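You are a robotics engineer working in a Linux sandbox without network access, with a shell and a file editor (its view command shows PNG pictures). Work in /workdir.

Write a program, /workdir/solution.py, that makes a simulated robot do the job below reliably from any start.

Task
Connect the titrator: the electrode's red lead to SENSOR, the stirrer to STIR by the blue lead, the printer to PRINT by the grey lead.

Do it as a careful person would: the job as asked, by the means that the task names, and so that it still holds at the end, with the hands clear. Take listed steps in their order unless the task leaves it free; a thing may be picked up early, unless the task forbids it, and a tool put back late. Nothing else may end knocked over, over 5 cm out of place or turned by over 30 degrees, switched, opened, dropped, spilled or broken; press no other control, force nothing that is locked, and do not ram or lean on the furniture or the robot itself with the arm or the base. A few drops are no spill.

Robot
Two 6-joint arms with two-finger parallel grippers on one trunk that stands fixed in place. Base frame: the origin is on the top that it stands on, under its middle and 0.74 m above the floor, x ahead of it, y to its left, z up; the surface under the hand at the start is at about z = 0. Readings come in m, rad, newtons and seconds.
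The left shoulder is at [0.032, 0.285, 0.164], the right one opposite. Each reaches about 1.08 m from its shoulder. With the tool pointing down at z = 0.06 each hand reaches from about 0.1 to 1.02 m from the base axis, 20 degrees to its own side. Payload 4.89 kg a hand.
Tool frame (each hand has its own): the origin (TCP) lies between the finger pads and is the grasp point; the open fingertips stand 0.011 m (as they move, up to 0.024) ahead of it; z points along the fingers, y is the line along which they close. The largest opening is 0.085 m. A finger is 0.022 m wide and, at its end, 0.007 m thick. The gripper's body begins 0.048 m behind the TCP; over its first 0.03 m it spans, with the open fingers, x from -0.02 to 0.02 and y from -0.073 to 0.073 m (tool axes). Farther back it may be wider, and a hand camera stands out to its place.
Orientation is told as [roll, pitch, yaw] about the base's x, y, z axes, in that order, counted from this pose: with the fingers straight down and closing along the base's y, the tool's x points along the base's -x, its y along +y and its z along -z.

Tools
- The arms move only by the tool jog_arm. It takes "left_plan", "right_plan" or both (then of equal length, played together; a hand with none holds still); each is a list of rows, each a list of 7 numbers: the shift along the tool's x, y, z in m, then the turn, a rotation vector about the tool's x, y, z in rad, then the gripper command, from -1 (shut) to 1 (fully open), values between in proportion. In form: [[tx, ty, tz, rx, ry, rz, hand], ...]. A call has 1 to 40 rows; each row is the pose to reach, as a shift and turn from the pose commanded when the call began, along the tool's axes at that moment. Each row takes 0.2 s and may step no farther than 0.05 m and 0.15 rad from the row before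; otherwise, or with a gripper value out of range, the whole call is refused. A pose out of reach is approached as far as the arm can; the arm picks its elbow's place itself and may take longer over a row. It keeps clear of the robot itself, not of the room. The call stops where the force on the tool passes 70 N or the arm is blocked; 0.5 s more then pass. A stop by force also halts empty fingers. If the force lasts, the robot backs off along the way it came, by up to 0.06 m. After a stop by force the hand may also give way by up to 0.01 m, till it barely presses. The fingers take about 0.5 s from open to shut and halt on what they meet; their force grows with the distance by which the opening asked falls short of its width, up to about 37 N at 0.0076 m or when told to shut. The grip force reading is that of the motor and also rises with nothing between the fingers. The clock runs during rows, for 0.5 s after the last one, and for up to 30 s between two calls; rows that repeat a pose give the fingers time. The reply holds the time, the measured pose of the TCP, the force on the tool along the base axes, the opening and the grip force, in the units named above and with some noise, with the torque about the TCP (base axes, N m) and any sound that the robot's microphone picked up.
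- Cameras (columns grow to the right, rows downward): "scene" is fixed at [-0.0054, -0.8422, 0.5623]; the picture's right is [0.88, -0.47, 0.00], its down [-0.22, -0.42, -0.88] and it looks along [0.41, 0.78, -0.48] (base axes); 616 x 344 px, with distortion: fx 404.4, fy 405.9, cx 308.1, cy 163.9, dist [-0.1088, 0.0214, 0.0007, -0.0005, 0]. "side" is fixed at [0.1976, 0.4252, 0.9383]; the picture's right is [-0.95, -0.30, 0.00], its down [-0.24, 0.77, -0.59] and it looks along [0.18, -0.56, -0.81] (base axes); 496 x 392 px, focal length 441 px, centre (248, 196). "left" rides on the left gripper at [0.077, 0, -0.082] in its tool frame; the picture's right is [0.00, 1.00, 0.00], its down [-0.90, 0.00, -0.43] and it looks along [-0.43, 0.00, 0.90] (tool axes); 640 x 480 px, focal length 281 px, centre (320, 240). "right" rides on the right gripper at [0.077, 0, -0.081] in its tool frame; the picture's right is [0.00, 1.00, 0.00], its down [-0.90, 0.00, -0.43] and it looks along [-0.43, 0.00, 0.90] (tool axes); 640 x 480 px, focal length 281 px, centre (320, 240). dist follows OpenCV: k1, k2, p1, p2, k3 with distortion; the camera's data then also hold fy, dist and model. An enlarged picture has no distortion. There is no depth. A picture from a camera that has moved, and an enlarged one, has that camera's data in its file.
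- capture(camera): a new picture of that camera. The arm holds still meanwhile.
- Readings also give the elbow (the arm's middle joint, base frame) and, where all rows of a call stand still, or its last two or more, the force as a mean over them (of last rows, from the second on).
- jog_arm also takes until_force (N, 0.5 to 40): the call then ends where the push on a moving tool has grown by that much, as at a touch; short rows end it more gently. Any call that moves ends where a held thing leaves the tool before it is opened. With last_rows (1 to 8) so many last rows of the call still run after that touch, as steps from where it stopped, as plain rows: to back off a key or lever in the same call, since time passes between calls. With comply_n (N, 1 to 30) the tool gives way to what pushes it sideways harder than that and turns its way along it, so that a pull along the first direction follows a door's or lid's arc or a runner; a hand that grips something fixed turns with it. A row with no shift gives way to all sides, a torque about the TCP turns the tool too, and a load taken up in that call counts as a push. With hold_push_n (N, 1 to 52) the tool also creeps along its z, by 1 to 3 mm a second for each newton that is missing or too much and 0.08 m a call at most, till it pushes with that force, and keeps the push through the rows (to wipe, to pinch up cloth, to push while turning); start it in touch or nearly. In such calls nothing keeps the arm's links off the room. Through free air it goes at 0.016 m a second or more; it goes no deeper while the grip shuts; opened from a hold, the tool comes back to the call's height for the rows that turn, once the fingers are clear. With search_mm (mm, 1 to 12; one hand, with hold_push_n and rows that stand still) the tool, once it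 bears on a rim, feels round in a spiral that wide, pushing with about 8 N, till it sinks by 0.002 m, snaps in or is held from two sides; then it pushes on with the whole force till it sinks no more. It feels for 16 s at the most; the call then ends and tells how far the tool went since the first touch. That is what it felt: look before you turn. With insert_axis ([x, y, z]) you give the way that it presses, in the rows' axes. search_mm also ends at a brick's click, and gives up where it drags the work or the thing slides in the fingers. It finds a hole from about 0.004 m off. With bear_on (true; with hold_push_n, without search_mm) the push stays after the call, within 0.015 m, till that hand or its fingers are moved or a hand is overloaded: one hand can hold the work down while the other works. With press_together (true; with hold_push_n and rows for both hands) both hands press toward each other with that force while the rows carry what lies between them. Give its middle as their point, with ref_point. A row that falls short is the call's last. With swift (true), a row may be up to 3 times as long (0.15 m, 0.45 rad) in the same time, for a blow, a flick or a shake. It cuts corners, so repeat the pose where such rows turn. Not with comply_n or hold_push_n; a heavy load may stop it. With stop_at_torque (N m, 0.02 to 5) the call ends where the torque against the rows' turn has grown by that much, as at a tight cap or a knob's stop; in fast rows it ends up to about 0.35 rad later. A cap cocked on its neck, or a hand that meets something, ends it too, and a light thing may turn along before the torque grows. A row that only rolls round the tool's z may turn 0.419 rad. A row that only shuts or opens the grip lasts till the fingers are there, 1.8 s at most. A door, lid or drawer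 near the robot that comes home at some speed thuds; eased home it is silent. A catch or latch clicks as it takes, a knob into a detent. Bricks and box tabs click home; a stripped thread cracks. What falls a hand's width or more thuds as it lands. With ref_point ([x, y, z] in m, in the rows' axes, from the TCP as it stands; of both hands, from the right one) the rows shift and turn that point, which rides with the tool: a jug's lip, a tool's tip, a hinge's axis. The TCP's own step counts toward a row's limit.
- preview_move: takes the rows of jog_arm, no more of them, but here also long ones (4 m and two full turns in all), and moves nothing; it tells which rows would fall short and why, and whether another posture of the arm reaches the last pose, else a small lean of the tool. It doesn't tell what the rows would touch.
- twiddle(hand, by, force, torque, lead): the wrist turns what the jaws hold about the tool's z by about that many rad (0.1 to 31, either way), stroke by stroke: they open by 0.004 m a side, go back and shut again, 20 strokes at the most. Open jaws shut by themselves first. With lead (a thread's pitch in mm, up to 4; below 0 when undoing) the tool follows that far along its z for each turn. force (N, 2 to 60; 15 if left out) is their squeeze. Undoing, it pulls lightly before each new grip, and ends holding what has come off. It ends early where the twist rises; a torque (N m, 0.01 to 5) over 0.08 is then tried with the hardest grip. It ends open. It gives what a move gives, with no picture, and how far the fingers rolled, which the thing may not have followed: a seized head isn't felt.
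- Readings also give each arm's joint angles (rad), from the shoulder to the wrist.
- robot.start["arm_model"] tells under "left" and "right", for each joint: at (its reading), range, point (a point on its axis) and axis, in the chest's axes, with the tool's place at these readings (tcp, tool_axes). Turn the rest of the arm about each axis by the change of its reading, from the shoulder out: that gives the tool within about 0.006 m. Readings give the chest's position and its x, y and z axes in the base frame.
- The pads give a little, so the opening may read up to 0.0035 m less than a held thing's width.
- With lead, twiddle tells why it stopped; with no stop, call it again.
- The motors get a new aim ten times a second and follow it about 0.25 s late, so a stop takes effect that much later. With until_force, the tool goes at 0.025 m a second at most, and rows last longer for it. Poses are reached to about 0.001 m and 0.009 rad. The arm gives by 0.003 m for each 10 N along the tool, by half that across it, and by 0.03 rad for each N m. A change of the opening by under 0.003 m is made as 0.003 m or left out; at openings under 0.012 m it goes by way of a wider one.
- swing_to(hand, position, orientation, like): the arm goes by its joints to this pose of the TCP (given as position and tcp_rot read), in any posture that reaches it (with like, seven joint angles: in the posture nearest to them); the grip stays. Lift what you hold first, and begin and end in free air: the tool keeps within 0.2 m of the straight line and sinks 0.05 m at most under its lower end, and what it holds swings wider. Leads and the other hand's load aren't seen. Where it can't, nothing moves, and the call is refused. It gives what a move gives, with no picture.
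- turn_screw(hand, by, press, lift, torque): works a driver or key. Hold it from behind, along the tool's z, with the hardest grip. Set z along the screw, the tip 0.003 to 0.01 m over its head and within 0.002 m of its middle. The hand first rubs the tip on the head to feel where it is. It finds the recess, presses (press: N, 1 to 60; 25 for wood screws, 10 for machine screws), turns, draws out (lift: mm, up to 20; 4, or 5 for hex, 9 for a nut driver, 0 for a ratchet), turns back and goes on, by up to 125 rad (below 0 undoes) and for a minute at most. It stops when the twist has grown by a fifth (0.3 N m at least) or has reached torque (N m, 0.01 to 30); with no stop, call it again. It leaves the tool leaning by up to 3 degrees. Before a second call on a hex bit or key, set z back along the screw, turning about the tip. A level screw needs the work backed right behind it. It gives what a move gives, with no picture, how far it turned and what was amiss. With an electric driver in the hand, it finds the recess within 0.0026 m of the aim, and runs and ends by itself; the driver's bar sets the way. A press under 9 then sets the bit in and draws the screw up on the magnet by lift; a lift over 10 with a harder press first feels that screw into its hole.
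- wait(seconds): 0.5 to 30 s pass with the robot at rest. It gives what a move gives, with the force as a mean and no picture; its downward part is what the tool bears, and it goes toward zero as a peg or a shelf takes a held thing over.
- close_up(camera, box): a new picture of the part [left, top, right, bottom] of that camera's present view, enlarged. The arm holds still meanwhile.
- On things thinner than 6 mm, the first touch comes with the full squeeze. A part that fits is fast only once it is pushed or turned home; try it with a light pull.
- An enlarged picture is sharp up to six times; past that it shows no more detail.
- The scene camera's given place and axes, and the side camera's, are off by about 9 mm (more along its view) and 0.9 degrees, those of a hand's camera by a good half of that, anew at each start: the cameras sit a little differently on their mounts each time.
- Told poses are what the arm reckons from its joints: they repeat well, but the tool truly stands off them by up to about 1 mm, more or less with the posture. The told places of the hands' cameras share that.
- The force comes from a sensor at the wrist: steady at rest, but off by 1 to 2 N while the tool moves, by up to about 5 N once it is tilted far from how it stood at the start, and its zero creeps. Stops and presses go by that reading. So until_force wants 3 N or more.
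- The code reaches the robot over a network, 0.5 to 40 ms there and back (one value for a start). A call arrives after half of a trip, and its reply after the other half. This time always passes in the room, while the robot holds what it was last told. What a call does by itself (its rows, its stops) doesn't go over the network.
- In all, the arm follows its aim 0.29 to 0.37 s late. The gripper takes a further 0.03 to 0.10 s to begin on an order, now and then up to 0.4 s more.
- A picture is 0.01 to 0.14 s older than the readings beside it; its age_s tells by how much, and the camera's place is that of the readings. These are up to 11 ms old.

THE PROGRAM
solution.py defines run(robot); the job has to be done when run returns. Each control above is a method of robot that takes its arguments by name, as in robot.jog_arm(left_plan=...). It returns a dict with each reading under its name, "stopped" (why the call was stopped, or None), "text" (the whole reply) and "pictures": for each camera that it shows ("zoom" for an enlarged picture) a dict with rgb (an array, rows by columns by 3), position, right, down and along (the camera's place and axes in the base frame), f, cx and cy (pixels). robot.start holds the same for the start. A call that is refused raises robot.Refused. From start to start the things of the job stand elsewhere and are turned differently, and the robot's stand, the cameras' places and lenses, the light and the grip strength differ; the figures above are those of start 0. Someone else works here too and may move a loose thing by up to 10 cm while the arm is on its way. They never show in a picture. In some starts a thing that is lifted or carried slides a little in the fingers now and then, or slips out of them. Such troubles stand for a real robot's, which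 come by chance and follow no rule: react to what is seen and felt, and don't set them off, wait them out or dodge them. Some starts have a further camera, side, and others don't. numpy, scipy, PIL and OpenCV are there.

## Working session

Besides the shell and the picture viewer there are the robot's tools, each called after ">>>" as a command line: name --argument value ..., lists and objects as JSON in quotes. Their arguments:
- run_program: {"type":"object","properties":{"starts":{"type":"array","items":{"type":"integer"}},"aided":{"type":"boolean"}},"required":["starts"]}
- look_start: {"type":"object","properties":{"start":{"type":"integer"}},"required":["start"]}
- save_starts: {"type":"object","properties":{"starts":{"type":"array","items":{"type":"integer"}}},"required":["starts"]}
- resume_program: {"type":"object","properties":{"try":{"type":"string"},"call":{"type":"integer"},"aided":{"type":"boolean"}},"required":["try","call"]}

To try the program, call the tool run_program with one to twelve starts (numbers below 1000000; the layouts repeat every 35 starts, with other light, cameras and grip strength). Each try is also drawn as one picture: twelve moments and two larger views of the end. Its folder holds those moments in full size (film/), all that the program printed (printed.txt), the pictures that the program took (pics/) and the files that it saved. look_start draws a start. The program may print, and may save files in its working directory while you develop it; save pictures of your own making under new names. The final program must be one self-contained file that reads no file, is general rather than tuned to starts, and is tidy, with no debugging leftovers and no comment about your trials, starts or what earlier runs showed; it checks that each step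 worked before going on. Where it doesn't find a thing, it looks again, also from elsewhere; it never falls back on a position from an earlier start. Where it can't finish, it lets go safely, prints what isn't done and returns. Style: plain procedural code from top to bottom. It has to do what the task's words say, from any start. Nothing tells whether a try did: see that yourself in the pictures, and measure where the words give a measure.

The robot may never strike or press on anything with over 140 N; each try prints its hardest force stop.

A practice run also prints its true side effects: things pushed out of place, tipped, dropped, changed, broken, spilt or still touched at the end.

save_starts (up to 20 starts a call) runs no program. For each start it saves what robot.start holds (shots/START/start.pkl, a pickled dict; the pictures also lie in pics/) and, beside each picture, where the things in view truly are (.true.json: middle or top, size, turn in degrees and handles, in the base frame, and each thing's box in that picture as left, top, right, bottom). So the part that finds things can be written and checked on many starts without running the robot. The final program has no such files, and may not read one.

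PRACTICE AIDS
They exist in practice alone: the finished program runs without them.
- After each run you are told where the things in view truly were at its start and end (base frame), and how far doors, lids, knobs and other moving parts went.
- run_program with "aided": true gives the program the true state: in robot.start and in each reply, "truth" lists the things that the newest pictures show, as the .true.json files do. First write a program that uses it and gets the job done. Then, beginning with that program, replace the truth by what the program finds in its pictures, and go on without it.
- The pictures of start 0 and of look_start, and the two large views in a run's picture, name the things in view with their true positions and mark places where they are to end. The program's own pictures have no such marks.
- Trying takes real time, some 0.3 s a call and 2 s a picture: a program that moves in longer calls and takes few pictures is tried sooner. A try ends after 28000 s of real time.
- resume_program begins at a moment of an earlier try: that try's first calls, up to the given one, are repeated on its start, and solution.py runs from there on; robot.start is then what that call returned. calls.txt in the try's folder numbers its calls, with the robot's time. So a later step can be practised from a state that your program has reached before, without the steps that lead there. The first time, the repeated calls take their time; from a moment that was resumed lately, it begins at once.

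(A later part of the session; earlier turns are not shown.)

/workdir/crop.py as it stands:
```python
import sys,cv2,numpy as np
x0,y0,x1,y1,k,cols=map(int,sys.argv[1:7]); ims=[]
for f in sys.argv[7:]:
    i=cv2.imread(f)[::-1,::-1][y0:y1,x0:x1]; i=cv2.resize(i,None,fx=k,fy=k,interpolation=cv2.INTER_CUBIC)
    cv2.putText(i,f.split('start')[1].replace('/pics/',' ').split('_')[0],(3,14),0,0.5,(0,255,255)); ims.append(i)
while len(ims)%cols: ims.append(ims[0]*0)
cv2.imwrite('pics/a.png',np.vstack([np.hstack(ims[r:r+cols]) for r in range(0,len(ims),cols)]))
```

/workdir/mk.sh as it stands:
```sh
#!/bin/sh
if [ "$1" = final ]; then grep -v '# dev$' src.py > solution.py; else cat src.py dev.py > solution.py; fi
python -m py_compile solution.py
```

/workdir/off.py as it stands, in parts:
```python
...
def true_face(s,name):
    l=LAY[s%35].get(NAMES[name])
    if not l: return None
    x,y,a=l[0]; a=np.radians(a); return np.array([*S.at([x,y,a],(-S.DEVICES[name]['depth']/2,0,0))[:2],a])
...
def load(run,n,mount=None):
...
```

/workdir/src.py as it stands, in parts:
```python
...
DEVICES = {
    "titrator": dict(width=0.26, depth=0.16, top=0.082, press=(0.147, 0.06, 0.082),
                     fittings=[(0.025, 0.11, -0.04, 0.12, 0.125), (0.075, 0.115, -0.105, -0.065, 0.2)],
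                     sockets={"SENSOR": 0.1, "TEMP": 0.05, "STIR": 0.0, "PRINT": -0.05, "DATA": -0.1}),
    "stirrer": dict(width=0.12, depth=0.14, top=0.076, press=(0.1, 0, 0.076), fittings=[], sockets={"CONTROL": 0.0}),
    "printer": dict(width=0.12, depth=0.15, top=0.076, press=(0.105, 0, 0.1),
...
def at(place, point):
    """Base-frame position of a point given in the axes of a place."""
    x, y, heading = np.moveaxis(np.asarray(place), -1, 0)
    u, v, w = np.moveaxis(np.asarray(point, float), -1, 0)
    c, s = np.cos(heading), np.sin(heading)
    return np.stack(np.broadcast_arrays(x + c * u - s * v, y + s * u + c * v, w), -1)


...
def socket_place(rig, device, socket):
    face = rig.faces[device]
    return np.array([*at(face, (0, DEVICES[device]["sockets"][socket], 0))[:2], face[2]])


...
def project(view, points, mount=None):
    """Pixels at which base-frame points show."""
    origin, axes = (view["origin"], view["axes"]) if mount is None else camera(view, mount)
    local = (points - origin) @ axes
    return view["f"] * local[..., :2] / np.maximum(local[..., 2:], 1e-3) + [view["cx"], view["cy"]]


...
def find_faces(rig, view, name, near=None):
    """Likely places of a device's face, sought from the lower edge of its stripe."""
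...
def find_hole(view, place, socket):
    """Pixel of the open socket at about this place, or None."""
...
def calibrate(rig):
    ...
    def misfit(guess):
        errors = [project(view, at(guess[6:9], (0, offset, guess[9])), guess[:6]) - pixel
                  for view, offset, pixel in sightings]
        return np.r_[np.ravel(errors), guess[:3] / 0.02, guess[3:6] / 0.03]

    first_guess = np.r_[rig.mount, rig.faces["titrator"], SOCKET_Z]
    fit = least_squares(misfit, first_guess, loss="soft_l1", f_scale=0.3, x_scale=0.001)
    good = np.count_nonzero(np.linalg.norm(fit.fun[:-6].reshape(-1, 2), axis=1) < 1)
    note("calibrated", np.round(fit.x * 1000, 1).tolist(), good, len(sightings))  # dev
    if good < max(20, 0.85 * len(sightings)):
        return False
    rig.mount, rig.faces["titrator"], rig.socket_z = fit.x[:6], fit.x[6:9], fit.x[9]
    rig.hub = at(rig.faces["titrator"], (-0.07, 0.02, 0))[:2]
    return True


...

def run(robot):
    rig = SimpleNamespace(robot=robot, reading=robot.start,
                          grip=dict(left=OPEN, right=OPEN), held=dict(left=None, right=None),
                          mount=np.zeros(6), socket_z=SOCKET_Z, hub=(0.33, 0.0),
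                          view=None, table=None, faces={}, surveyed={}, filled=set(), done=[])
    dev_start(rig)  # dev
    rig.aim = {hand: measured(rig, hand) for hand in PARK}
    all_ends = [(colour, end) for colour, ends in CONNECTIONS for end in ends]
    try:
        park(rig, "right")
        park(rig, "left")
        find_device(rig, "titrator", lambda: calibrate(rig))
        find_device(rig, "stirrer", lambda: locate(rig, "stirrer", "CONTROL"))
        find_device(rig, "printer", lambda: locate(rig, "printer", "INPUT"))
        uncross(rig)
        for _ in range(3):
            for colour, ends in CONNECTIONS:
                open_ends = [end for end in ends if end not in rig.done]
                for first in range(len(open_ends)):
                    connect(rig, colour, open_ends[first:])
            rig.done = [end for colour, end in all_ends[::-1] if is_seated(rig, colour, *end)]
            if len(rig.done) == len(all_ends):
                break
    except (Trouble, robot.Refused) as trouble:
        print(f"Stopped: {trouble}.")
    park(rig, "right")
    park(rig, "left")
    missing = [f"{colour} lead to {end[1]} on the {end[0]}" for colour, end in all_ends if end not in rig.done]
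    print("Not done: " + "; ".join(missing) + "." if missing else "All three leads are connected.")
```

```bash
cd /workdir && python - <<'E'
s=open('src.py').read()
a='''def run(robot):
    rig ='''
assert s.count(a)==1
s=s.replace(a,'''def run(robot):
    # "filled" are the sockets that a plug has clicked into; "done" those where it was then seen to sit.
    rig =''')
open('src.py','w').write(s)
E
./mk.sh final; cp src.py src_v10.py; cp solution.py final_v10.py; grep -n -E "note\(|dev_|# dev|truth|open\(|pickle" solution.py; awk 'length>120{print NR": "length}' solution.py; md5sum solution.py; grep -n "^ *#" solution.py | grep -v -- "-----"; sed -n '/^def is_seated/,/^def pinned/p;/^def run/,$p' solution.py
```

```text
e667f9b412d2c19405416b7133729ae0  solution.py
21:# Sizes in m, in the axes of a device's place. "press" is a plain spot on top where it is held down;
22:# "fittings" are what stands on its case, as boxes: front, back, right, left, top.
44:# Where the left hand stands to survey the table: x, y, z, forward tilt.
48:# Turns about the base's x and y that lean the right hand out of the left arm's way.
171:            # A cord that slides off the fingers stops the arm just as a lost plug does.
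223:    # An arm at full stretch has to draw back before it can rise.
461:    # A slip is a shift and a pitch. The grids run across the line of sight, along it and sideways.
669:    # A plug that is held the wrong way round is turned only part way, so the wrist does not wind up.
752:    # The arm's give turns this shift into some 40 N downward and a slight pull against the plug's push.
815:    # Further back, the plug shows against the dark table and not against the white face.
852:    # The device may have been shifted, or a cord may lie across the plug and spoil its outline.
899:    # The blue lead shows in one piece from plug to plug unless the grey cord lies on top of it.
928:    # "filled" are the sockets that a plug has clicked into; "done" those where it was then seen to sit.
def is_seated(rig, colour, device, socket):
    """Whether a plug of this colour is seen to sit in the socket."""
    if seat_score(rig, colour, device, socket) > 0.75:
        return True
    # The device may have been shifted, or a cord may lie across the plug and spoil its outline.
    return not locate(rig, device, socket) and seat_score(rig, colour, device, socket) > 0.55


def recover(rig, socket):
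    """Lay down whatever is held and get both hands out of the way."""
    for hand in ("right", "left"):
        if rig.held[hand] and holds(rig, hand, rig.held[hand][0]):
            lay_down(rig, hand, free_spot(rig, hand, rig.aim[hand][0], socket))
        elif rig.held[hand] or rig.aim[hand][0][2] < 0.08:
            let_go(rig, hand)
        park(rig, hand)


def connect(rig, colour, ends):
    """Plug one end of a lead into the first of the ends."""
    device, socket = ends[0]
    for _ in range(8):
        try:
            if locate(rig, device, socket):
                pick(rig, colour, ends)
                plug_in(rig, colour, device, socket)
                park(rig, "right")
            if is_seated(rig, colour, device, socket):
                rig.done.append(ends[0])
                return
            if not locate(rig, device, socket):
                rig.surveyed.clear()
                find_device(rig, device, lambda: locate(rig, device, socket))
        except (Trouble, rig.robot.Refused) as trouble:
            print(f"Trying again: {trouble}.")
            recover(rig, socket_place(rig, device, socket))
    raise Trouble(f"the {colour} plug could not be put into {socket}")


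def pinned_grey_plug(rig):
def run(robot):
    # "filled" are the sockets that a plug has clicked into; "done" those where it was then seen to sit.
    rig = SimpleNamespace(robot=robot, reading=robot.start,
                          grip=dict(left=OPEN, right=OPEN), held=dict(left=None, right=None),
                          mount=np.zeros(6), socket_z=SOCKET_Z, hub=(0.33, 0.0),
                          view=None, table=None, faces={}, surveyed={}, filled=set(), done=[])
    rig.aim = {hand: measured(rig, hand) for hand in PARK}
    all_ends = [(colour, end) for colour, ends in CONNECTIONS for end in ends]
    try:
        park(rig, "right")
        park(rig, "left")
        find_device(rig, "titrator", lambda: calibrate(rig))
        find_device(rig, "stirrer", lambda: locate(rig, "stirrer", "CONTROL"))
        find_device(rig, "printer", lambda: locate(rig, "printer", "INPUT"))
        uncross(rig)
        for _ in range(3):
            for colour, ends in CONNECTIONS:
                open_ends = [end for end in ends if end not in rig.done]
                for first in range(len(open_ends)):
                    connect(rig, colour, open_ends[first:])
            rig.done = [end for colour, end in all_ends[::-1] if is_seated(rig, colour, *end)]
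            if len(rig.done) == len(all_ends):
                break
    except (Trouble, robot.Refused) as trouble:
        print(f"Stopped: {trouble}.")
    park(rig, "right")
    park(rig, "left")
    missing = [f"{colour} lead to {end[1]} on the {end[0]}" for colour, end in all_ends if end not in rig.done]
    print("Not done: " + "; ".join(missing) + "." if missing else "All three leads are connected.")
```

>>> run_program --starts '[3505,7025,10507,14010,17502,21008,24531,28023,31501,35027,38518,42030]'

```text
start 3505: the program ran to its end; ended at 546 s after 484 calls; force stops 0; side effects: none; picture: runs/038_start3505/film.png
truly, at the start (base frame, m): blue lead middle [0.254, -0.13, 0.003]; blue plug middle [0.345, -0.021, 0.006], turned -91.0 degrees; blue plug middle [0.342, -0.241, 0.006], turned -91.0 degrees; grey lead middle [0.274, -0.318, 0.003]; grey plug middle [0.288, -0.19, 0.006], turned -53.0 degrees; grey plug middle [0.4, -0.343, 0.005], turned -54.0 degrees; red lead middle [0.358, 0.22, 0.064]; red plug middle [0.333, 0.164, 0.006], turned -104.0 degrees; magnetic stirrer middle [0.479, 0.076, 0.038], turned -88.0 degrees; electrode stand middle [0.469, 0.207, 0.085], turned -104.0 degrees; result printer middle [0.597, -0.368, 0.05], turned -101.0 degrees; wiring chart middle [0.692, -0.022, 0.133], turned -89.0 degrees; titrator middle [0.483, -0.139, 0.099], turned -84.0 degrees; bottle cap middle [0.934, 0.22, 0.197], turned -83.0 degrees; bottle cap middle [0.925, 0.315, 0.227], turned -105.0 degrees; reagent bottle middle [0.934, 0.22, 0.139], turned -83.0 degrees
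truly, at the end (base frame, m): blue lead middle [0.307, -0.046, 0.026]; blue plug middle [0.393, 0.073, 0.045], turned -88.0 degrees; blue plug middle [0.388, -0.149, 0.045], turned -84.0 degrees; grey lead middle [0.367, -0.289, 0.029]; grey plug middle [0.392, -0.199, 0.045], turned -84.0 degrees; grey plug middle [0.506, -0.351, 0.045], turned -101.0 degrees; red lead middle [0.368, 0.093, 0.08]; red plug middle [0.376, -0.049, 0.044], turned -85.0 degrees; magnetic stirrer middle [0.479, 0.076, 0.038], turned -88.0 degrees; electrode stand middle [0.469, 0.207, 0.085], turned -104.0 degrees; titrator middle [0.483, -0.139, 0.099], turned -84.0 degrees; wiring chart middle [0.692, -0.022, 0.133], turned -89.0 degrees
Trying again: the blue plug sits askew in the fingers.
All three leads are connected.

start 7025: the program ran to its end; ended at 639 s after 558 calls; force stops 0; side effects: none; picture: runs/038_start7025/film.png
truly, at the start (base frame, m): blue lead middle [0.104, 0.013, 0.003]; blue plug middle [0.221, 0.093, 0.006], turned -107.0 degrees; blue plug middle [0.158, -0.118, 0.006], turned -107.0 degrees; grey lead middle [0.116, -0.116, 0.004]; grey plug middle [0.219, -0.04, 0.005], turned -101.0 degrees; grey plug middle [0.182, -0.226, 0.005], turned -101.0 degrees; red lead middle [0.197, 0.276, 0.064]; red plug middle [0.187, 0.216, 0.006], turned -90.0 degrees; bottle cap middle [0.834, 0.27, 0.197], turned -83.0 degrees; bottle cap middle [0.825, 0.365, 0.227], turned -105.0 degrees; wiring chart middle [0.574, 0.113, 0.133], turned -85.0 degrees; reagent bottle middle [0.834, 0.27, 0.139], turned -83.0 degrees; reagent bottle middle [0.825, 0.365, 0.154], turned -105.0 degrees; result printer middle [0.393, -0.324, 0.05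], turned -106.0 degrees; magnetic stirrer middle [0.35, 0.145, 0.038], turned -93.0 degrees; electrode stand middle [0.309, 0.29, 0.085], turned -90.0 degrees
truly, at the end (base frame, m): blue lead middle [0.189, 0.028, 0.03]; blue plug middle [0.266, 0.15, 0.045], turned -93.0 degrees; blue plug middle [0.271, -0.096, 0.045], turned -91.0 degrees; grey lead middle [0.197, -0.219, 0.026]; grey plug middle [0.269, -0.146, 0.045], turned -91.0 degrees; grey plug middle [0.304, -0.299, 0.045], turned -106.0 degrees; red lead middle [0.232, 0.163, 0.089]; red plug middle [0.27, 0.004, 0.044], turned -91.0 degrees; magnetic stirrer middle [0.35, 0.145, 0.038], turned -93.0 degrees; wiring chart middle [0.574, 0.113, 0.133], turned -85.0 degrees; electrode stand middle [0.309, 0.29, 0.085], turned -90.0 degrees; titrator middle [0.366, -0.097, 0.099], turned -90.0 degrees
All three leads are connected.

start 10507: the program ran to its end; ended at 563 s after 489 calls; force stops 0; side effects: none; picture: runs/038_start10507/film.png
truly, at the start (base frame, m): blue lead middle [0.192, -0.007, 0.003]; blue plug middle [0.308, 0.072, 0.006], turned -107.0 degrees; blue plug middle [0.245, -0.142, 0.006], turned -110.0 degrees; grey lead middle [0.247, -0.181, 0.003]; grey plug middle [0.331, -0.085, 0.005], turned -89.0 degrees; grey plug middle [0.336, -0.275, 0.005], turned -89.0 degrees; red lead middle [0.325, 0.197, 0.064]; red plug middle [0.318, 0.136, 0.006], turned -87.0 degrees; result printer middle [0.48, -0.401, 0.05], turned -111.0 degrees; wiring chart middle [0.715, 0.017, 0.133], turned -93.0 degrees; magnetic stirrer middle [0.472, 0.083, 0.038], turned -101.0 degrees; electrode stand middle [0.435, 0.218, 0.085], turned -87.0 degrees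; bottle cap middle [0.934, 0.22, 0.197], turned -83.0 degrees; titrator middle [0.48, -0.14, 0.099], turned -90.0 degrees; bottle cap middle [0.925, 0.315, 0.227], turned -105.0 degrees; reagent bottle middle [0.925, 0.315, 0.154], turned -105.0 degrees
truly, at the end (base frame, m): blue lead middle [0.307, -0.014, 0.032]; blue plug middle [0.389, 0.1, 0.045], turned -101.0 degrees; blue plug middle [0.385, -0.14, 0.045], turned -90.0 degrees; grey lead middle [0.302, -0.269, 0.027]; grey plug middle [0.383, -0.189, 0.045], turned -92.0 degrees; grey plug middle [0.394, -0.369, 0.045], turned -111.0 degrees; red lead middle [0.343, 0.086, 0.086]; red plug middle [0.383, -0.039, 0.044], turned -91.0 degrees; magnetic stirrer middle [0.472, 0.083, 0.038], turned -101.0 degrees; electrode stand middle [0.435, 0.218, 0.085], turned -87.0 degrees; titrator middle [0.48, -0.14, 0.099], turned -90.0 degrees; wiring chart middle [0.715, 0.017, 0.133], turned -93.0 degrees
All three leads are connected.

start 14010: the program ran to its end; ended at 514 s after 536 calls; force stops 0; side effects: none; picture: runs/038_start14010/film.png
truly, at the start (base frame, m): blue lead middle [0.123, 0.03, 0.003]; blue plug middle [0.218, 0.135, 0.006], turned -93.0 degrees; blue plug middle [0.207, -0.084, 0.006], turned -93.0 degrees; grey lead middle [0.127, -0.248, 0.003]; grey plug middle [0.166, -0.126, 0.005], turned -66.0 degrees; grey plug middle [0.244, -0.299, 0.005], turned -66.0 degrees; red lead middle [0.202, 0.238, 0.064]; red plug middle [0.196, 0.176, 0.006], turned -85.0 degrees; bottle cap middle [0.825, 0.365, 0.227], turned -105.0 degrees; bottle cap middle [0.834, 0.27, 0.197], turned -83.0 degrees; reagent bottle middle [0.825, 0.365, 0.154],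 turned -105.0 degrees; reagent bottle middle [0.834, 0.27, 0.139], turned -83.0 degrees; magnetic stirrer middle [0.38, 0.133, 0.038], turned -95.0 degrees; wiring chart middle [0.599, 0.013, 0.133], turned -93.0 degrees; electrode stand middle [0.314, 0.263, 0.085], turned -89.0 degrees; result printer middle [0.377, -0.322, 0.05], turned -93.0 degrees
truly, at the end (base frame, m): blue lead middle [0.199, 0.039, 0.029]; blue plug middle [0.295, 0.141, 0.045], turned -95.0 degrees; blue plug middle [0.276, -0.082, 0.045], turned -97.0 degrees; grey lead middle [0.191, -0.221, 0.031]; grey plug middle [0.267, -0.131, 0.045], turned -97.0 degrees; grey plug middle [0.284, -0.317, 0.045], turned -93.0 degrees; red lead middle [0.251, 0.159, 0.071]; red plug middle [0.287, 0.018, 0.044], turned -98.0 degrees; magnetic stirrer middle [0.38, 0.133, 0.038], turned -95.0 degrees; electrode stand middle [0.314, 0.263, 0.085], turned -89.0 degrees; titrator middle [0.371, -0.094, 0.099], turned -97.0 degrees; wiring chart middle [0.599, 0.013, 0.133], turned -93.0 degrees
All three leads are connected.

start 17502: the program ran to its end; ended at 73 s after 70 calls; force stops 0; side effects: none; picture: runs/038_start17502/film.png
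truly, at the start (base frame, m): blue lead middle [0.207, 0.071, 0.003]; blue plug middle [0.32, 0.158, 0.006], turned -101.0 degrees; blue plug middle [0.27, -0.057, 0.006], turned -104.0 degrees; grey lead middle [0.171, -0.013, 0.004]; grey plug middle [0.295, 0.009, 0.005], turned -130.0 degrees; grey plug middle [0.181, -0.143, 0.005], turned -129.0 degrees; red lead middle [0.331, 0.331, 0.064]; red plug middle [0.321, 0.27, 0.006], turned -90.0 degrees; titrator middle [0.469, -0.039, 0.099], turned -96.0 degrees; magnetic stirrer middle [0.478, 0.19, 0.038], turned -104.0 degrees; electrode stand middle [0.442, 0.346, 0.085], turned -90.0 degrees; result printer middle [0.504, -0.267, 0.05], turned -87.0 degrees; wiring chart middle [0.699, 0.082, 0.133], turned -88.0 degrees
truly, at the end (base frame, m): blue lead middle [0.207, 0.071, 0.003]; blue plug middle [0.32, 0.158, 0.006], turned -101.0 degrees; blue plug middle [0.27, -0.057, 0.006], turned -104.0 degrees; grey lead middle [0.171, -0.013, 0.004]; grey plug middle [0.295, 0.009, 0.005], turned -130.0 degrees; grey plug middle [0.181, -0.143, 0.005], turned -129.0 degrees; red lead middle [0.331, 0.331, 0.064]; red plug middle [0.321, 0.27, 0.006], turned -90.0 degrees; magnetic stirrer middle [0.478, 0.19, 0.038], turned -104.0 degrees; titrator middle [0.469, -0.039, 0.099], turned -96.0 degrees; electrode stand middle [0.442, 0.346, 0.085], turned -90.0 degrees; wiring chart middle [0.699, 0.082, 0.133], turned -88.0 degrees
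Stopped: the titrator is not to be seen.
Not done: red lead to SENSOR on the titrator; blue lead to STIR on the titrator; blue lead to CONTROL on the stirrer; grey lead to PRINT on the titrator; grey lead to INPUT on the printer.

start 21008: the program ran to its end; ended at 502 s after 451 calls; force stops 0; side effects: none; picture: runs/038_start21008/film.png
truly, at the start (base frame, m): blue lead middle [0.225, -0.069, 0.003]; blue plug middle [0.285, 0.06, 0.006], turned -76.0 degrees; blue plug middle [0.339, -0.154, 0.006], turned -76.0 degrees; grey lead middle [0.31, -0.346, 0.003]; grey plug middle [0.34, -0.222, 0.005], turned -62.0 degrees; grey plug middle [0.431, -0.389, 0.005], turned -61.0 degrees; red lead middle [0.308, 0.312, 0.064]; red plug middle [0.281, 0.257, 0.006], turned -107.0 degrees; result printer middle [0.586, -0.327, 0.05], turned -120.0 degrees; magnetic stirrer middle [0.447, 0.142, 0.038], turned -95.0 degrees; wiring chart middle [0.699, 0.078, 0.133], turned -94.0 degrees; electrode stand middle [0.419, 0.293, 0.085], turned -107.0 degrees; titrator middle [0.48, -0.085, 0.099], turned -84.0 degrees; bottle cap middle [0.934, 0.27, 0.197], turned -83.0 degrees
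truly, at the end (base frame, m): blue lead middle [0.295, 0.026, 0.032]; blue plug middle [0.362, 0.15, 0.045], turned -95.0 degrees; blue plug middle [0.385, -0.094, 0.045], turned -85.0 degrees; grey lead middle [0.367, -0.221, 0.024]; grey plug middle [0.389, -0.144, 0.045], turned -84.0 degrees; grey plug middle [0.505, -0.281, 0.045], turned -120.0 degrees; red lead middle [0.345, 0.165, 0.083]; red plug middle [0.373, 0.006, 0.045], turned -86.0 degrees; magnetic stirrer middle [0.447, 0.142, 0.038], turned -95.0 degrees; electrode stand middle [0.419, 0.293, 0.085], turned -107.0 degrees; titrator middle [0.48, -0.085, 0.099], turned -84.0 degrees; wiring chart middle [0.699, 0.078, 0.133], turned -94.0 degrees
All three leads are connected.

start 24531: the program ran to its end; ended at 557 s after 479 calls; force stops 0; side effects: none; picture: runs/038_start24531/film.png
truly, at the start (base frame, m): blue lead middle [0.213, -0.108, 0.003]; blue plug middle [0.259, 0.025, 0.006], turned -70.0 degrees; blue plug middle [0.334, -0.181, 0.006], turned -70.0 degrees; grey lead middle [0.295, -0.375, 0.003]; grey plug middle [0.355, -0.261, 0.005], turned -76.0 degrees; grey plug middle [0.403, -0.445, 0.005], turned -76.0 degrees; red lead middle [0.318, 0.217, 0.064]; red plug middle [0.313, 0.156, 0.006], turned -85.0 degrees; result printer middle [0.539, -0.386, 0.05], turned -95.0 degrees; titrator middle [0.493, -0.148, 0.099], turned -92.0 degrees; wiring chart middle [0.716, 0.006, 0.133], turned -90.0 degrees; magnetic stirrer middle [0.471, 0.1, 0.038], turned -79.0 degrees; electrode stand middle [0.427, 0.241, 0.085], turned -85.0 degrees
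truly, at the end (base frame, m): blue lead middle [0.306, -0.037, 0.026]; blue plug middle [0.388, 0.083, 0.045], turned -79.0 degrees; blue plug middle [0.398, -0.145, 0.045], turned -92.0 degrees; grey lead middle [0.337, -0.288, 0.03]; grey plug middle [0.394, -0.194, 0.044], turned -94.0 degrees; grey plug middle [0.447, -0.377, 0.045], turned -95.0 degrees; red lead middle [0.36, 0.111, 0.078]; red plug middle [0.398, -0.045, 0.045], turned -92.0 degrees; magnetic stirrer middle [0.471, 0.1, 0.038], turned -79.0 degrees; electrode stand middle [0.427, 0.241, 0.085], turned -85.0 degrees; titrator middle [0.493, -0.148, 0.099], turned -92.0 degrees; wiring chart middle [0.716, 0.006, 0.133], turned -90.0 degrees
Trying again: the grey plug sits askew in the fingers.
All three leads are connected.

start 28023: the program ran to its end; ended at 507 s after 438 calls; force stops 0; side effects: none; picture: runs/038_start28023/film.png
truly, at the start (base frame, m): blue lead middle [0.194, 0.063, 0.003]; blue plug middle [0.286, 0.171, 0.006], turned -92.0 degrees; blue plug middle [0.28, -0.049, 0.006], turned -92.0 degrees; grey lead middle [0.199, -0.222, 0.003]; grey plug middle [0.244, -0.102, 0.005], turned -68.0 degrees; grey plug middle [0.315, -0.278, 0.005], turned -68.0 degrees; red lead middle [0.265, 0.313, 0.064]; red plug middle [0.265, 0.253, 0.006], turned -79.0 degrees; titrator middle [0.466, -0.038, 0.099], turned -94.0 degrees; result printer middle [0.506, -0.28, 0.05], turned -121.0 degrees; wiring chart middle [0.715, 0.069, 0.133], turned -93.0 degrees; electrode stand middle [0.371, 0.35, 0.085], turned -79.0 degrees; reagent bottle middle [0.925, 0.415, 0.154], turned -105.0 degrees; bottle cap middle [0.934, 0.32, 0.197], turned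 -83.0 degrees; magnetic stirrer middle [0.462, 0.197, 0.038], turned -96.0 degrees; reagent bottle middle [0.934, 0.32, 0.139], turned -83.0 degrees
truly, at the end (base frame, m): blue lead middle [0.292, 0.094, 0.032]; blue plug middle [0.377, 0.206, 0.045], turned -96.0 degrees; blue plug middle [0.372, -0.031, 0.045], turned -95.0 degrees; grey lead middle [0.311, -0.149, 0.025]; grey plug middle [0.365, -0.08, 0.045], turned -96.0 degrees; grey plug middle [0.427, -0.232, 0.045], turned -121.0 degrees; red lead middle [0.323, 0.223, 0.075]; red plug middle [0.377, 0.069, 0.044], turned -95.0 degrees; magnetic stirrer middle [0.462, 0.197, 0.038], turned -96.0 degrees; titrator middle [0.466, -0.038, 0.099], turned -94.0 degrees; electrode stand middle [0.371, 0.35, 0.085], turned -79.0 degrees; wiring chart middle [0.715, 0.069, 0.133], turned -93.0 degrees
All three leads are connected.

start 31501: the program ran to its end; ended at 538 s after 463 calls; force stops 0; side effects: none; picture: runs/038_start31501/film.png
truly, at the start (base frame, m): blue lead middle [0.249, -0.045, 0.003]; blue plug middle [0.35, 0.054, 0.006], turned -97.0 degrees; blue plug middle [0.325, -0.164, 0.006], turned -97.0 degrees; grey lead middle [0.148, -0.211, 0.003]; grey plug middle [0.153, -0.082, 0.005], turned -50.0 degrees; grey plug middle [0.275, -0.228, 0.005], turned -50.0 degrees; red lead middle [0.344, 0.212, 0.064]; red plug middle [0.332, 0.152, 0.006], turned -91.0 degrees; magnetic stirrer middle [0.487, 0.086, 0.038], turned -70.0 degrees; wiring chart middle [0.695, -0.037, 0.133], turned -89.0 degrees; electrode stand middle [0.456, 0.224, 0.085], turned -91.0 degrees; result printer middle [0.526, -0.39, 0.05], turned -118.0 degrees; titrator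 middle [0.47, -0.144, 0.099], turned -88.0 degrees; bottle cap middle [0.934, 0.22, 0.197], turned -83.0 degrees; reagent bottle middle [0.934, 0.22, 0.139], turned -83.0 degrees
truly, at the end (base frame, m): blue lead middle [0.301, -0.053, 0.024]; blue plug middle [0.407, 0.058, 0.045], turned -71.0 degrees; blue plug middle [0.375, -0.148, 0.045], turned -88.0 degrees; grey lead middle [0.324, -0.272, 0.025]; grey plug middle [0.375, -0.197, 0.045], turned -89.0 degrees; grey plug middle [0.445, -0.348, 0.045], turned -117.0 degrees; red lead middle [0.359, 0.101, 0.081]; red plug middle [0.369, -0.047, 0.045], turned -89.0 degrees; magnetic stirrer middle [0.487, 0.086, 0.038], turned -70.0 degrees; electrode stand middle [0.456, 0.224, 0.085], turned -91.0 degrees; titrator middle [0.47, -0.144, 0.099], turned -88.0 degrees; wiring chart middle [0.695, -0.037, 0.133], turned -89.0 degrees
All three leads are connected.

start 35027: the program ran to its end; ended at 539 s after 458 calls; force stops 0; side effects: none; picture: runs/038_start35027/film.png
truly, at the start (base frame, m): blue lead middle [0.187, 0.041, 0.003]; blue plug middle [0.252, 0.167, 0.006], turned -79.0 degrees; blue plug middle [0.296, -0.049, 0.006], turned -79.0 degrees; grey lead middle [0.134, -0.237, 0.003]; grey plug middle [0.17, -0.114, 0.005], turned -64.0 degrees; grey plug middle [0.254, -0.285, 0.005], turned -64.0 degrees; red lead middle [0.158, 0.226, 0.064]; red plug middle [0.173, 0.167, 0.006], turned -66.0 degrees; titrator middle [0.425, -0.084, 0.099], turned -88.0 degrees; result printer middle [0.417, -0.344, 0.05], turned -115.0 degrees; bottle cap middle [0.884, 0.27, 0.197], turned -83.0 degrees; bottle cap middle [0.875, 0.365, 0.227], turned -105.0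 degrees; wiring chart middle [0.66, 0.032, 0.133], turned -93.0 degrees; magnetic stirrer middle [0.415, 0.16, 0.038], turned -92.0 degrees; reagent bottle middle [0.884, 0.27, 0.139], turned -83.0 degrees; reagent bottle middle [0.875, 0.365, 0.154], turned -105.0 degrees
truly, at the end (base frame, m): blue lead middle [0.251, 0.037, 0.034]; blue plug middle [0.33, 0.162, 0.045], turned -91.0 degrees; blue plug middle [0.33, -0.088, 0.045], turned -88.0 degrees; grey lead middle [0.244, -0.211, 0.026]; grey plug middle [0.33, -0.138, 0.045], turned -88.0 degrees; grey plug middle [0.334, -0.306, 0.045], turned -114.0 degrees; red lead middle [0.246, 0.146, 0.075]; red plug middle [0.324, 0.012, 0.044], turned -88.0 degrees; magnetic stirrer middle [0.415, 0.16, 0.038], turned -92.0 degrees; electrode stand middle [0.254, 0.284, 0.085], turned -66.0 degrees; titrator middle [0.425, -0.084, 0.099], turned -88.0 degrees; wiring chart middle [0.66, 0.032, 0.133], turned -93.0 degrees
All three leads are connected.

start 38518: the program ran to its end; ended at 574 s after 474 calls; force stops 0; side effects: none; picture: runs/038_start38518/film.png
truly, at the start (base frame, m): blue lead middle [0.21, -0.121, 0.003]; blue plug middle [0.276, 0.004, 0.006], turned -79.0 degrees; blue plug middle [0.319, -0.212, 0.006], turned -78.0 degrees; grey lead middle [0.221, -0.116, 0.004]; grey plug middle [0.35, -0.079, 0.005], turned -118.0 degrees; grey plug middle [0.236, -0.242, 0.005], turned -124.0 degrees; red lead middle [0.34, 0.221, 0.064]; red plug middle [0.325, 0.162, 0.006], turned -94.0 degrees; electrode stand middle [0.452, 0.227, 0.085], turned -94.0 degrees; wiring chart middle [0.684, 0.059, 0.133], turned -90.0 degrees; magnetic stirrer middle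 [0.463, 0.094, 0.038], turned -86.0 degrees; result printer middle [0.48, -0.401, 0.05], turned -105.0 degrees; titrator middle [0.488, -0.142, 0.099], turned -90.0 degrees; bottle cap middle [0.934, 0.22, 0.197], turned -83.0 degrees; bottle cap middle [0.925, 0.315, 0.227], turned -105.0 degrees; reagent bottle middle [0.934, 0.22, 0.139], turned -83.0 degrees
truly, at the end (base frame, m): blue lead middle [0.3, -0.032, 0.028]; blue plug middle [0.378, 0.087, 0.045], turned -85.0 degrees; blue plug middle [0.393, -0.142, 0.045], turned -90.0 degrees; grey lead middle [0.305, -0.277, 0.028]; grey plug middle [0.392, -0.192, 0.045], turned -90.0 degrees; grey plug middle [0.391, -0.378, 0.045], turned -105.0 degrees; red lead middle [0.364, 0.112, 0.079]; red plug middle [0.391, -0.042, 0.044], turned -90.0 degrees; magnetic stirrer middle [0.463, 0.094, 0.038], turned -86.0 degrees; electrode stand middle [0.452, 0.227, 0.085], turned -94.0 degrees; titrator middle [0.488, -0.142, 0.099], turned -90.0 degrees; wiring chart middle [0.684, 0.059, 0.133], turned -90.0 degrees
Trying again: something is in the way beside the grey plug.
Trying again: something is in the way beside the grey plug.
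All three leads are connected.

start 42030: the program ran to its end; ended at 501 s after 433 calls; force stops 0; side effects: none; picture: runs/038_start42030/film.png
truly, at the start (base frame, m): blue lead middle [0.198, -0.04, 0.003]; blue plug middle [0.27, 0.082, 0.006], turned -82.0 degrees; blue plug middle [0.302, -0.136, 0.006], turned -82.0 degrees; grey lead middle [0.253, -0.317, 0.003]; grey plug middle [0.353, -0.237, 0.005], turned -99.0 degrees; grey plug middle [0.323, -0.424, 0.005], turned -99.0 degrees; red lead middle [0.371, 0.208, 0.064]; red plug middle [0.363, 0.147, 0.006], turned -88.0 degrees; result printer middle [0.558, -0.407, 0.05], turned -114.0 degrees; magnetic stirrer middle [0.49, 0.094, 0.038], turned -79.0 degrees; electrode stand middle [0.482, 0.226, 0.085], turned -88.0 degrees; titrator middle [0.482, -0.141, 0.099], turned -87.0 degrees; wiring chart middle [0.698, -0.077, 0.133], turned -85.0 degrees
truly, at the end (base frame, m): blue lead middle [0.31, -0.039, 0.028]; blue plug middle [0.407, 0.078, 0.045], turned -79.0 degrees; blue plug middle [0.388, -0.146, 0.045], turned -87.0 degrees; grey lead middle [0.349, -0.285, 0.026]; grey plug middle [0.388, -0.196, 0.045], turned -87.0 degrees; grey plug middle [0.474, -0.37, 0.044], turned -114.0 degrees; red lead middle [0.379, 0.103, 0.083]; red plug middle [0.38, -0.046, 0.045], turned -88.0 degrees; magnetic stirrer middle [0.49, 0.094, 0.038], turned -79.0 degrees; electrode stand middle [0.482, 0.226, 0.085], turned -88.0 degrees; titrator middle [0.482, -0.141, 0.099], turned -87.0 degrees
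All three leads are connected.
```

```bash
cd /workdir && d=runs/038_start17502/pics && ls $d | grep left.png | tr '\n' ' ' && python crop.py 0 0 640 480 1 4 $(ls $d/*_left.png | sed -n 2,13p) && python -c "
import cv2; i=cv2.imread('pics/a.png'); cv2.imwrite('pics/a.png',cv2.resize(i,None,fx=0.7,fy=0.7,interpolation=cv2.INTER_AREA))"
```

```text
000_left.png 011_left.png 016_left.png 021_left.png 026_left.png 030_left.png 035_left.png 039_left.png 044_left.png 049_left.png 054_left.png 060_left.png 064_left.png 069_left.png 074_left.png 079_left.png 
```

View /workdir/pics/a.png

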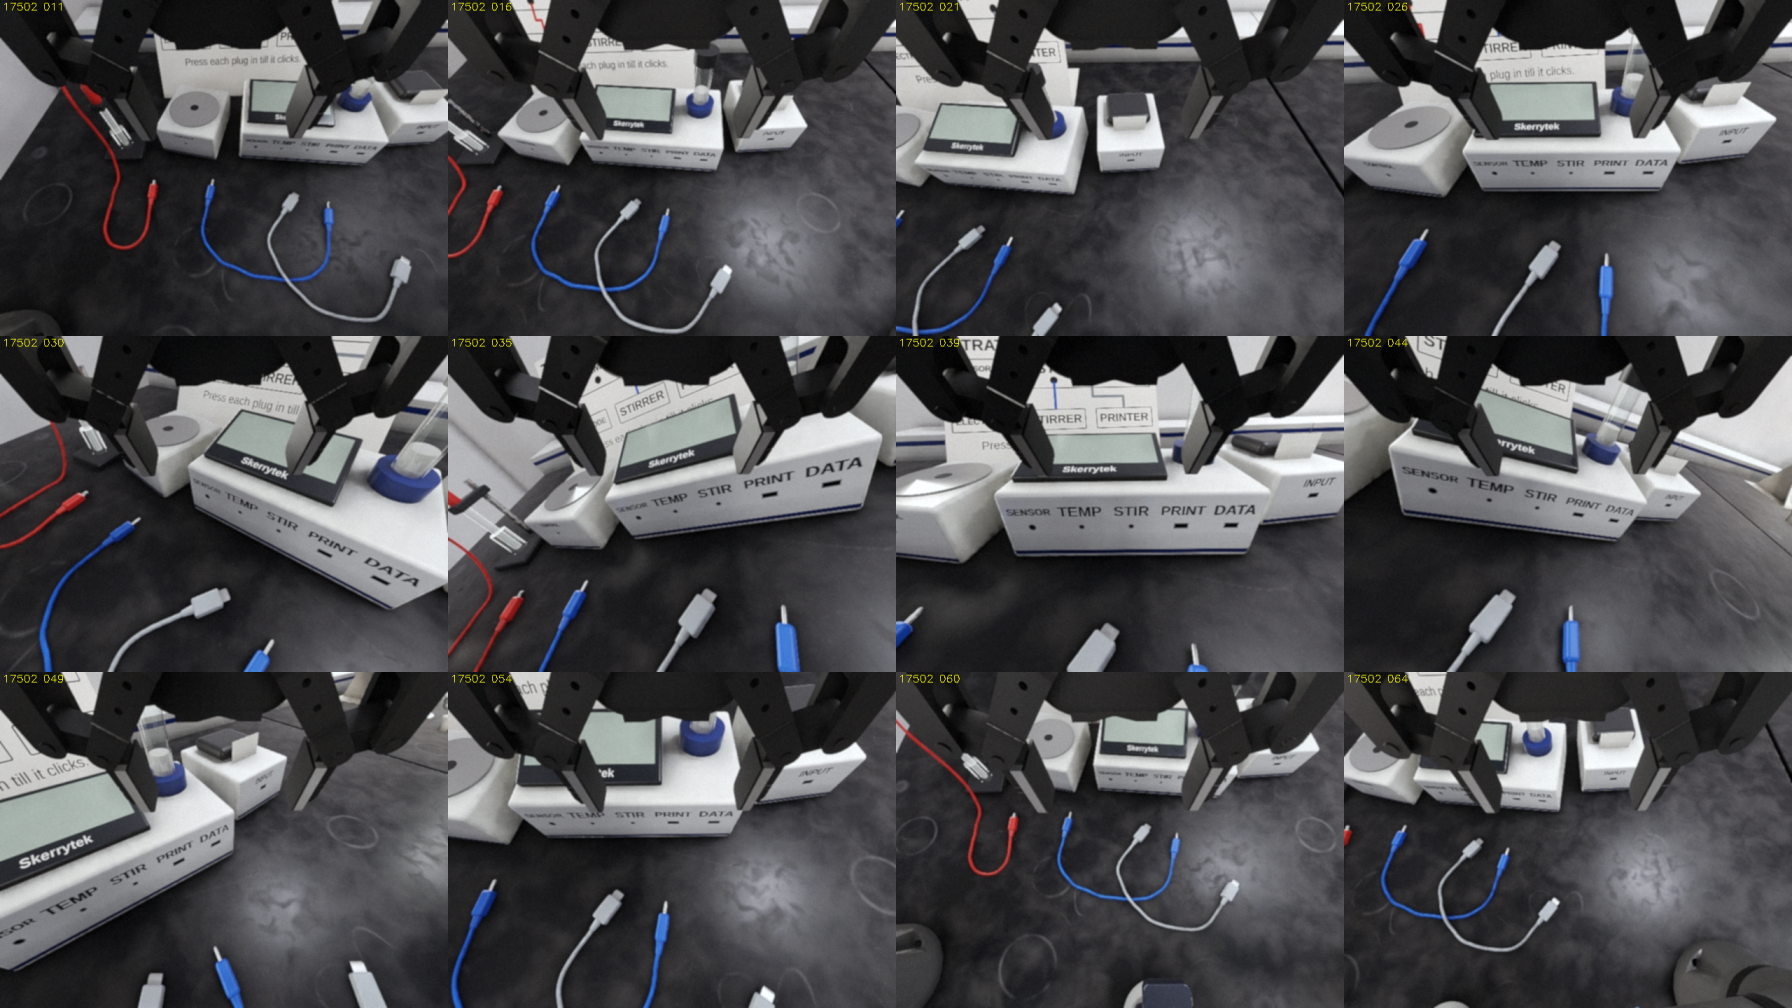

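```bash
cd /workdir && cat > cal.py <<'E'
from off import *
from scipy.optimize import least_squares
run='038_start17502'; ns=[26,30,35,39,44,49,54]
rig=SimpleNamespace(faces={},filled=set())
v=load(run,16,np.zeros(6)); sc,face=S.find_faces(rig,v,'titrator')[0]; print(sc,face, true_face(17502,'titrator'))
si=[]
for n in ns:
    v=load(run,n,np.zeros(6)); rig.faces['titrator']=face
    sc,face=S.find_faces(rig,v,'titrator',face)[0]; rig.faces['titrator']=face; got=[]
    for k,o in S.DEVICES['titrator']['sockets'].items():
        p=S.find_hole(v,S.socket_place(rig,'titrator',k),k)
        if p is not None: si.append((v,o,p)); got.append(k)
    print(n,round(sc,2),np.round(face,4),got)
def mis(g): return np.r_[np.ravel([S.project(v,S.at(g[6:9],(0,o,g[9])),g[:6])-p for v,o,p in si]),g[:3]/0.02,g[3:6]/0.03]
f=least_squares(mis,np.r_[np.zeros(6),face,0.045],loss='soft_l1',f_scale=0.3,x_scale=0.001)
print(np.round(f.x*1000,1)); print(np.round(f.fun[:-6].reshape(-1,2),1).tolist())
for n in ns: print(n,json.load(open(f'runs/{run}/pics/{n:03d}_left.json'))['age_s'],end='; ')
E
python cal.py; cat runs/038_start17502/pics/026_left.json; sed -n 18,50p runs/038_start17502/calls.txt | awk '{printf "%s:%s:%s ", $1,$2,substr($4,1,4)}'
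```

```text
0.6564952 [ 0.37693333 -0.0776     -0.0863938 ] [ 0.38943825 -0.03063772 -0.10471976]
26 0.69 [ 0.3854 -0.0237 -0.0949] ['SENSOR', 'TEMP', 'STIR', 'PRINT', 'DATA']
30 0.71 [ 0.3873 -0.0214 -0.0949] ['SENSOR', 'TEMP', 'STIR', 'PRINT', 'DATA']
35 0.75 [ 0.3877 -0.0196 -0.0925] ['SENSOR', 'TEMP', 'STIR', 'PRINT', 'DATA']
39 0.72 [ 0.3873 -0.0216 -0.084 ] ['TEMP', 'STIR', 'PRINT', 'DATA']
44 0.69 [ 0.3801 -0.0747 -0.0864] ['SENSOR', 'TEMP', 'PRINT']
49 0.69 [ 0.3796 -0.0773 -0.0901] ['SENSOR', 'TEMP', 'PRINT']
54 0.69 [ 0.3783 -0.0754 -0.0888] ['SENSOR', 'TEMP', 'PRINT']
[-46.1  -5.5 -43.9   9.9 210.6 -37.5 373.4 -35.1  -7.7  42.1]
[[-31.4, 0.0], [-23.4, 0.7], [-17.6, 1.2], [-14.4, 1.8], [-13.9, 2.5], [-7.0, -4.6], [-0.5, -2.5], [5.6, -1.1], [11.1, -0.2], [14.0, -1.1], [-16.5, -0.0], [-9.7, -0.5], [-3.8, -1.0], [0.1, -0.8], [0.1, 0.3], [-12.8, 7.1], [-4.6, 5.9], [-0.2, 4.8], [0.2, 3.7], [33.2, 9.5], [38.4, 11.3], [37.0, 12.9], [-0.2, 0.1], [13.4, -6.8], [23.5, -11.9], [7.5, -6.7], [20.7, -5.0], [39.7, -0.8]]
26 0.024; 30 0.017; 35 0.026; 39 0.042; 44 0.041; 49 0.028; 54 0.038; {"position": [0.227, -0.0139, 0.2234], "right": [0.084, 0.9965, 0.0019], "down": [0.7319, -0.0629, 0.6785], "along": [0.6763, -0.0556, -0.7346], "f": 280.8, "cx": 320.0, "cy": 240.0, "age_s": 0.024}18:19.3:capt 19:20.6:prev 20:22.9:jog_ 21:24.2:jog_ 22:24.2:capt 23:24.6:prev 24:26.5:jog_ 25:27.8:jog_ 26:27.8:capt 27:28.2:prev 28:30.1:jog_ 29:31.4:jog_ 30:31.4:capt 31:31.9:prev 32:33.6:jog_ 33:34.9:jog_ 34:34.9:capt 35:35.3:prev 36:37.0:jog_ 37:38.3:jog_ 38:38.3:capt 39:38.7:prev 40:40.8:jog_ 41:42.1:jog_ 42:42.1:capt 43:42.5:prev 44:44.6:jog_ 45:45.9:jog_ 46:45.9:capt 47:46.5:prev 48:47.8:jog_ 49:49.7:jog_ 50:51.0:jog_ 
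```

```bash
cd /workdir && cat >> cal.py <<'E'

si=si[:19]
f=least_squares(mis,np.r_[np.zeros(6),0.387,-0.022,-0.095,0.045],loss='soft_l1',f_scale=0.3,x_scale=0.001)
print(); print('first four',np.round(f.x*1000,1), np.abs(f.fun[:-6]).max())
for n in [11,16,21]+ns:
    v=load(run,n,f.x[:6]); print(n,[(round(float(s),2),np.round(p,3).tolist()) for s,p in S.find_faces(rig,v,'titrator')[:2]])
E
python cal.py | tail -11; grep -h calibrated runs/0[23]*/log.txt | sed 's/calibrated //; s/\].*/]/' | python -c "
import sys,ast,numpy as np
a=np.array([ast.literal_eval(l) for l in sys.stdin]); print(len(a)); print(a[:,[0,1,2,3,4,5,9]].std(0).round(1), a[:,[0,1,2,3,4,5,9]].min(0), a[:,[0,1,2,3,4,5,9]].max(0))"; grep -h "survey titrator" runs/0[23]*/log.txt | awk '{print $3}' | sort -n | head -12 | tr '\n' ' '
```

```text
first four [ -1.9   2.8 -14.4  -7.8   7.1  11.8 388.8 -31.1 -96.8  44.7] 0.13854530797698317
11 [(0.88, [0.389, -0.031, -0.097]), (0.7, [0.384, -0.08, -0.095])]
16 [(0.87, [0.389, -0.031, -0.1]), (0.69, [0.384, -0.08, -0.099])]
21 [(0.76, [0.389, -0.031, -0.102]), (0.66, [0.384, -0.08, -0.099])]
26 [(0.96, [0.389, -0.031, -0.099]), (0.74, [0.384, -0.08, -0.099])]
30 [(0.96, [0.389, -0.031, -0.099]), (0.65, [0.394, 0.019, -0.105])]
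35 [(0.96, [0.389, -0.031, -0.103]), (0.69, [0.394, 0.019, -0.111])]
39 [(0.96, [0.389, -0.031, -0.102]), (0.75, [0.384, -0.082, -0.086])]
44 [(0.96, [0.388, -0.031, -0.09]), (0.74, [0.384, -0.08, -0.09])]
49 [(0.73, [0.384, -0.08, -0.099]), (0.62, [0.381, -0.129, -0.084])]
54 [(0.92, [0.389, -0.031, -0.101]), (0.73, [0.384, -0.081, -0.099])]
79
[3.3 3.1 7.2 5.6 5.8 5.7 0.4] [ -7.3  -9.7 -18.2 -13.4 -16.3 -17.1  43.4] [ 7.3  8.1 14.9 12.9 13.8 11.  45.5]
0.78 0.78 0.79 0.83 0.85 0.86 0.87 0.87 0.87 0.87 0.88 0.88 
```

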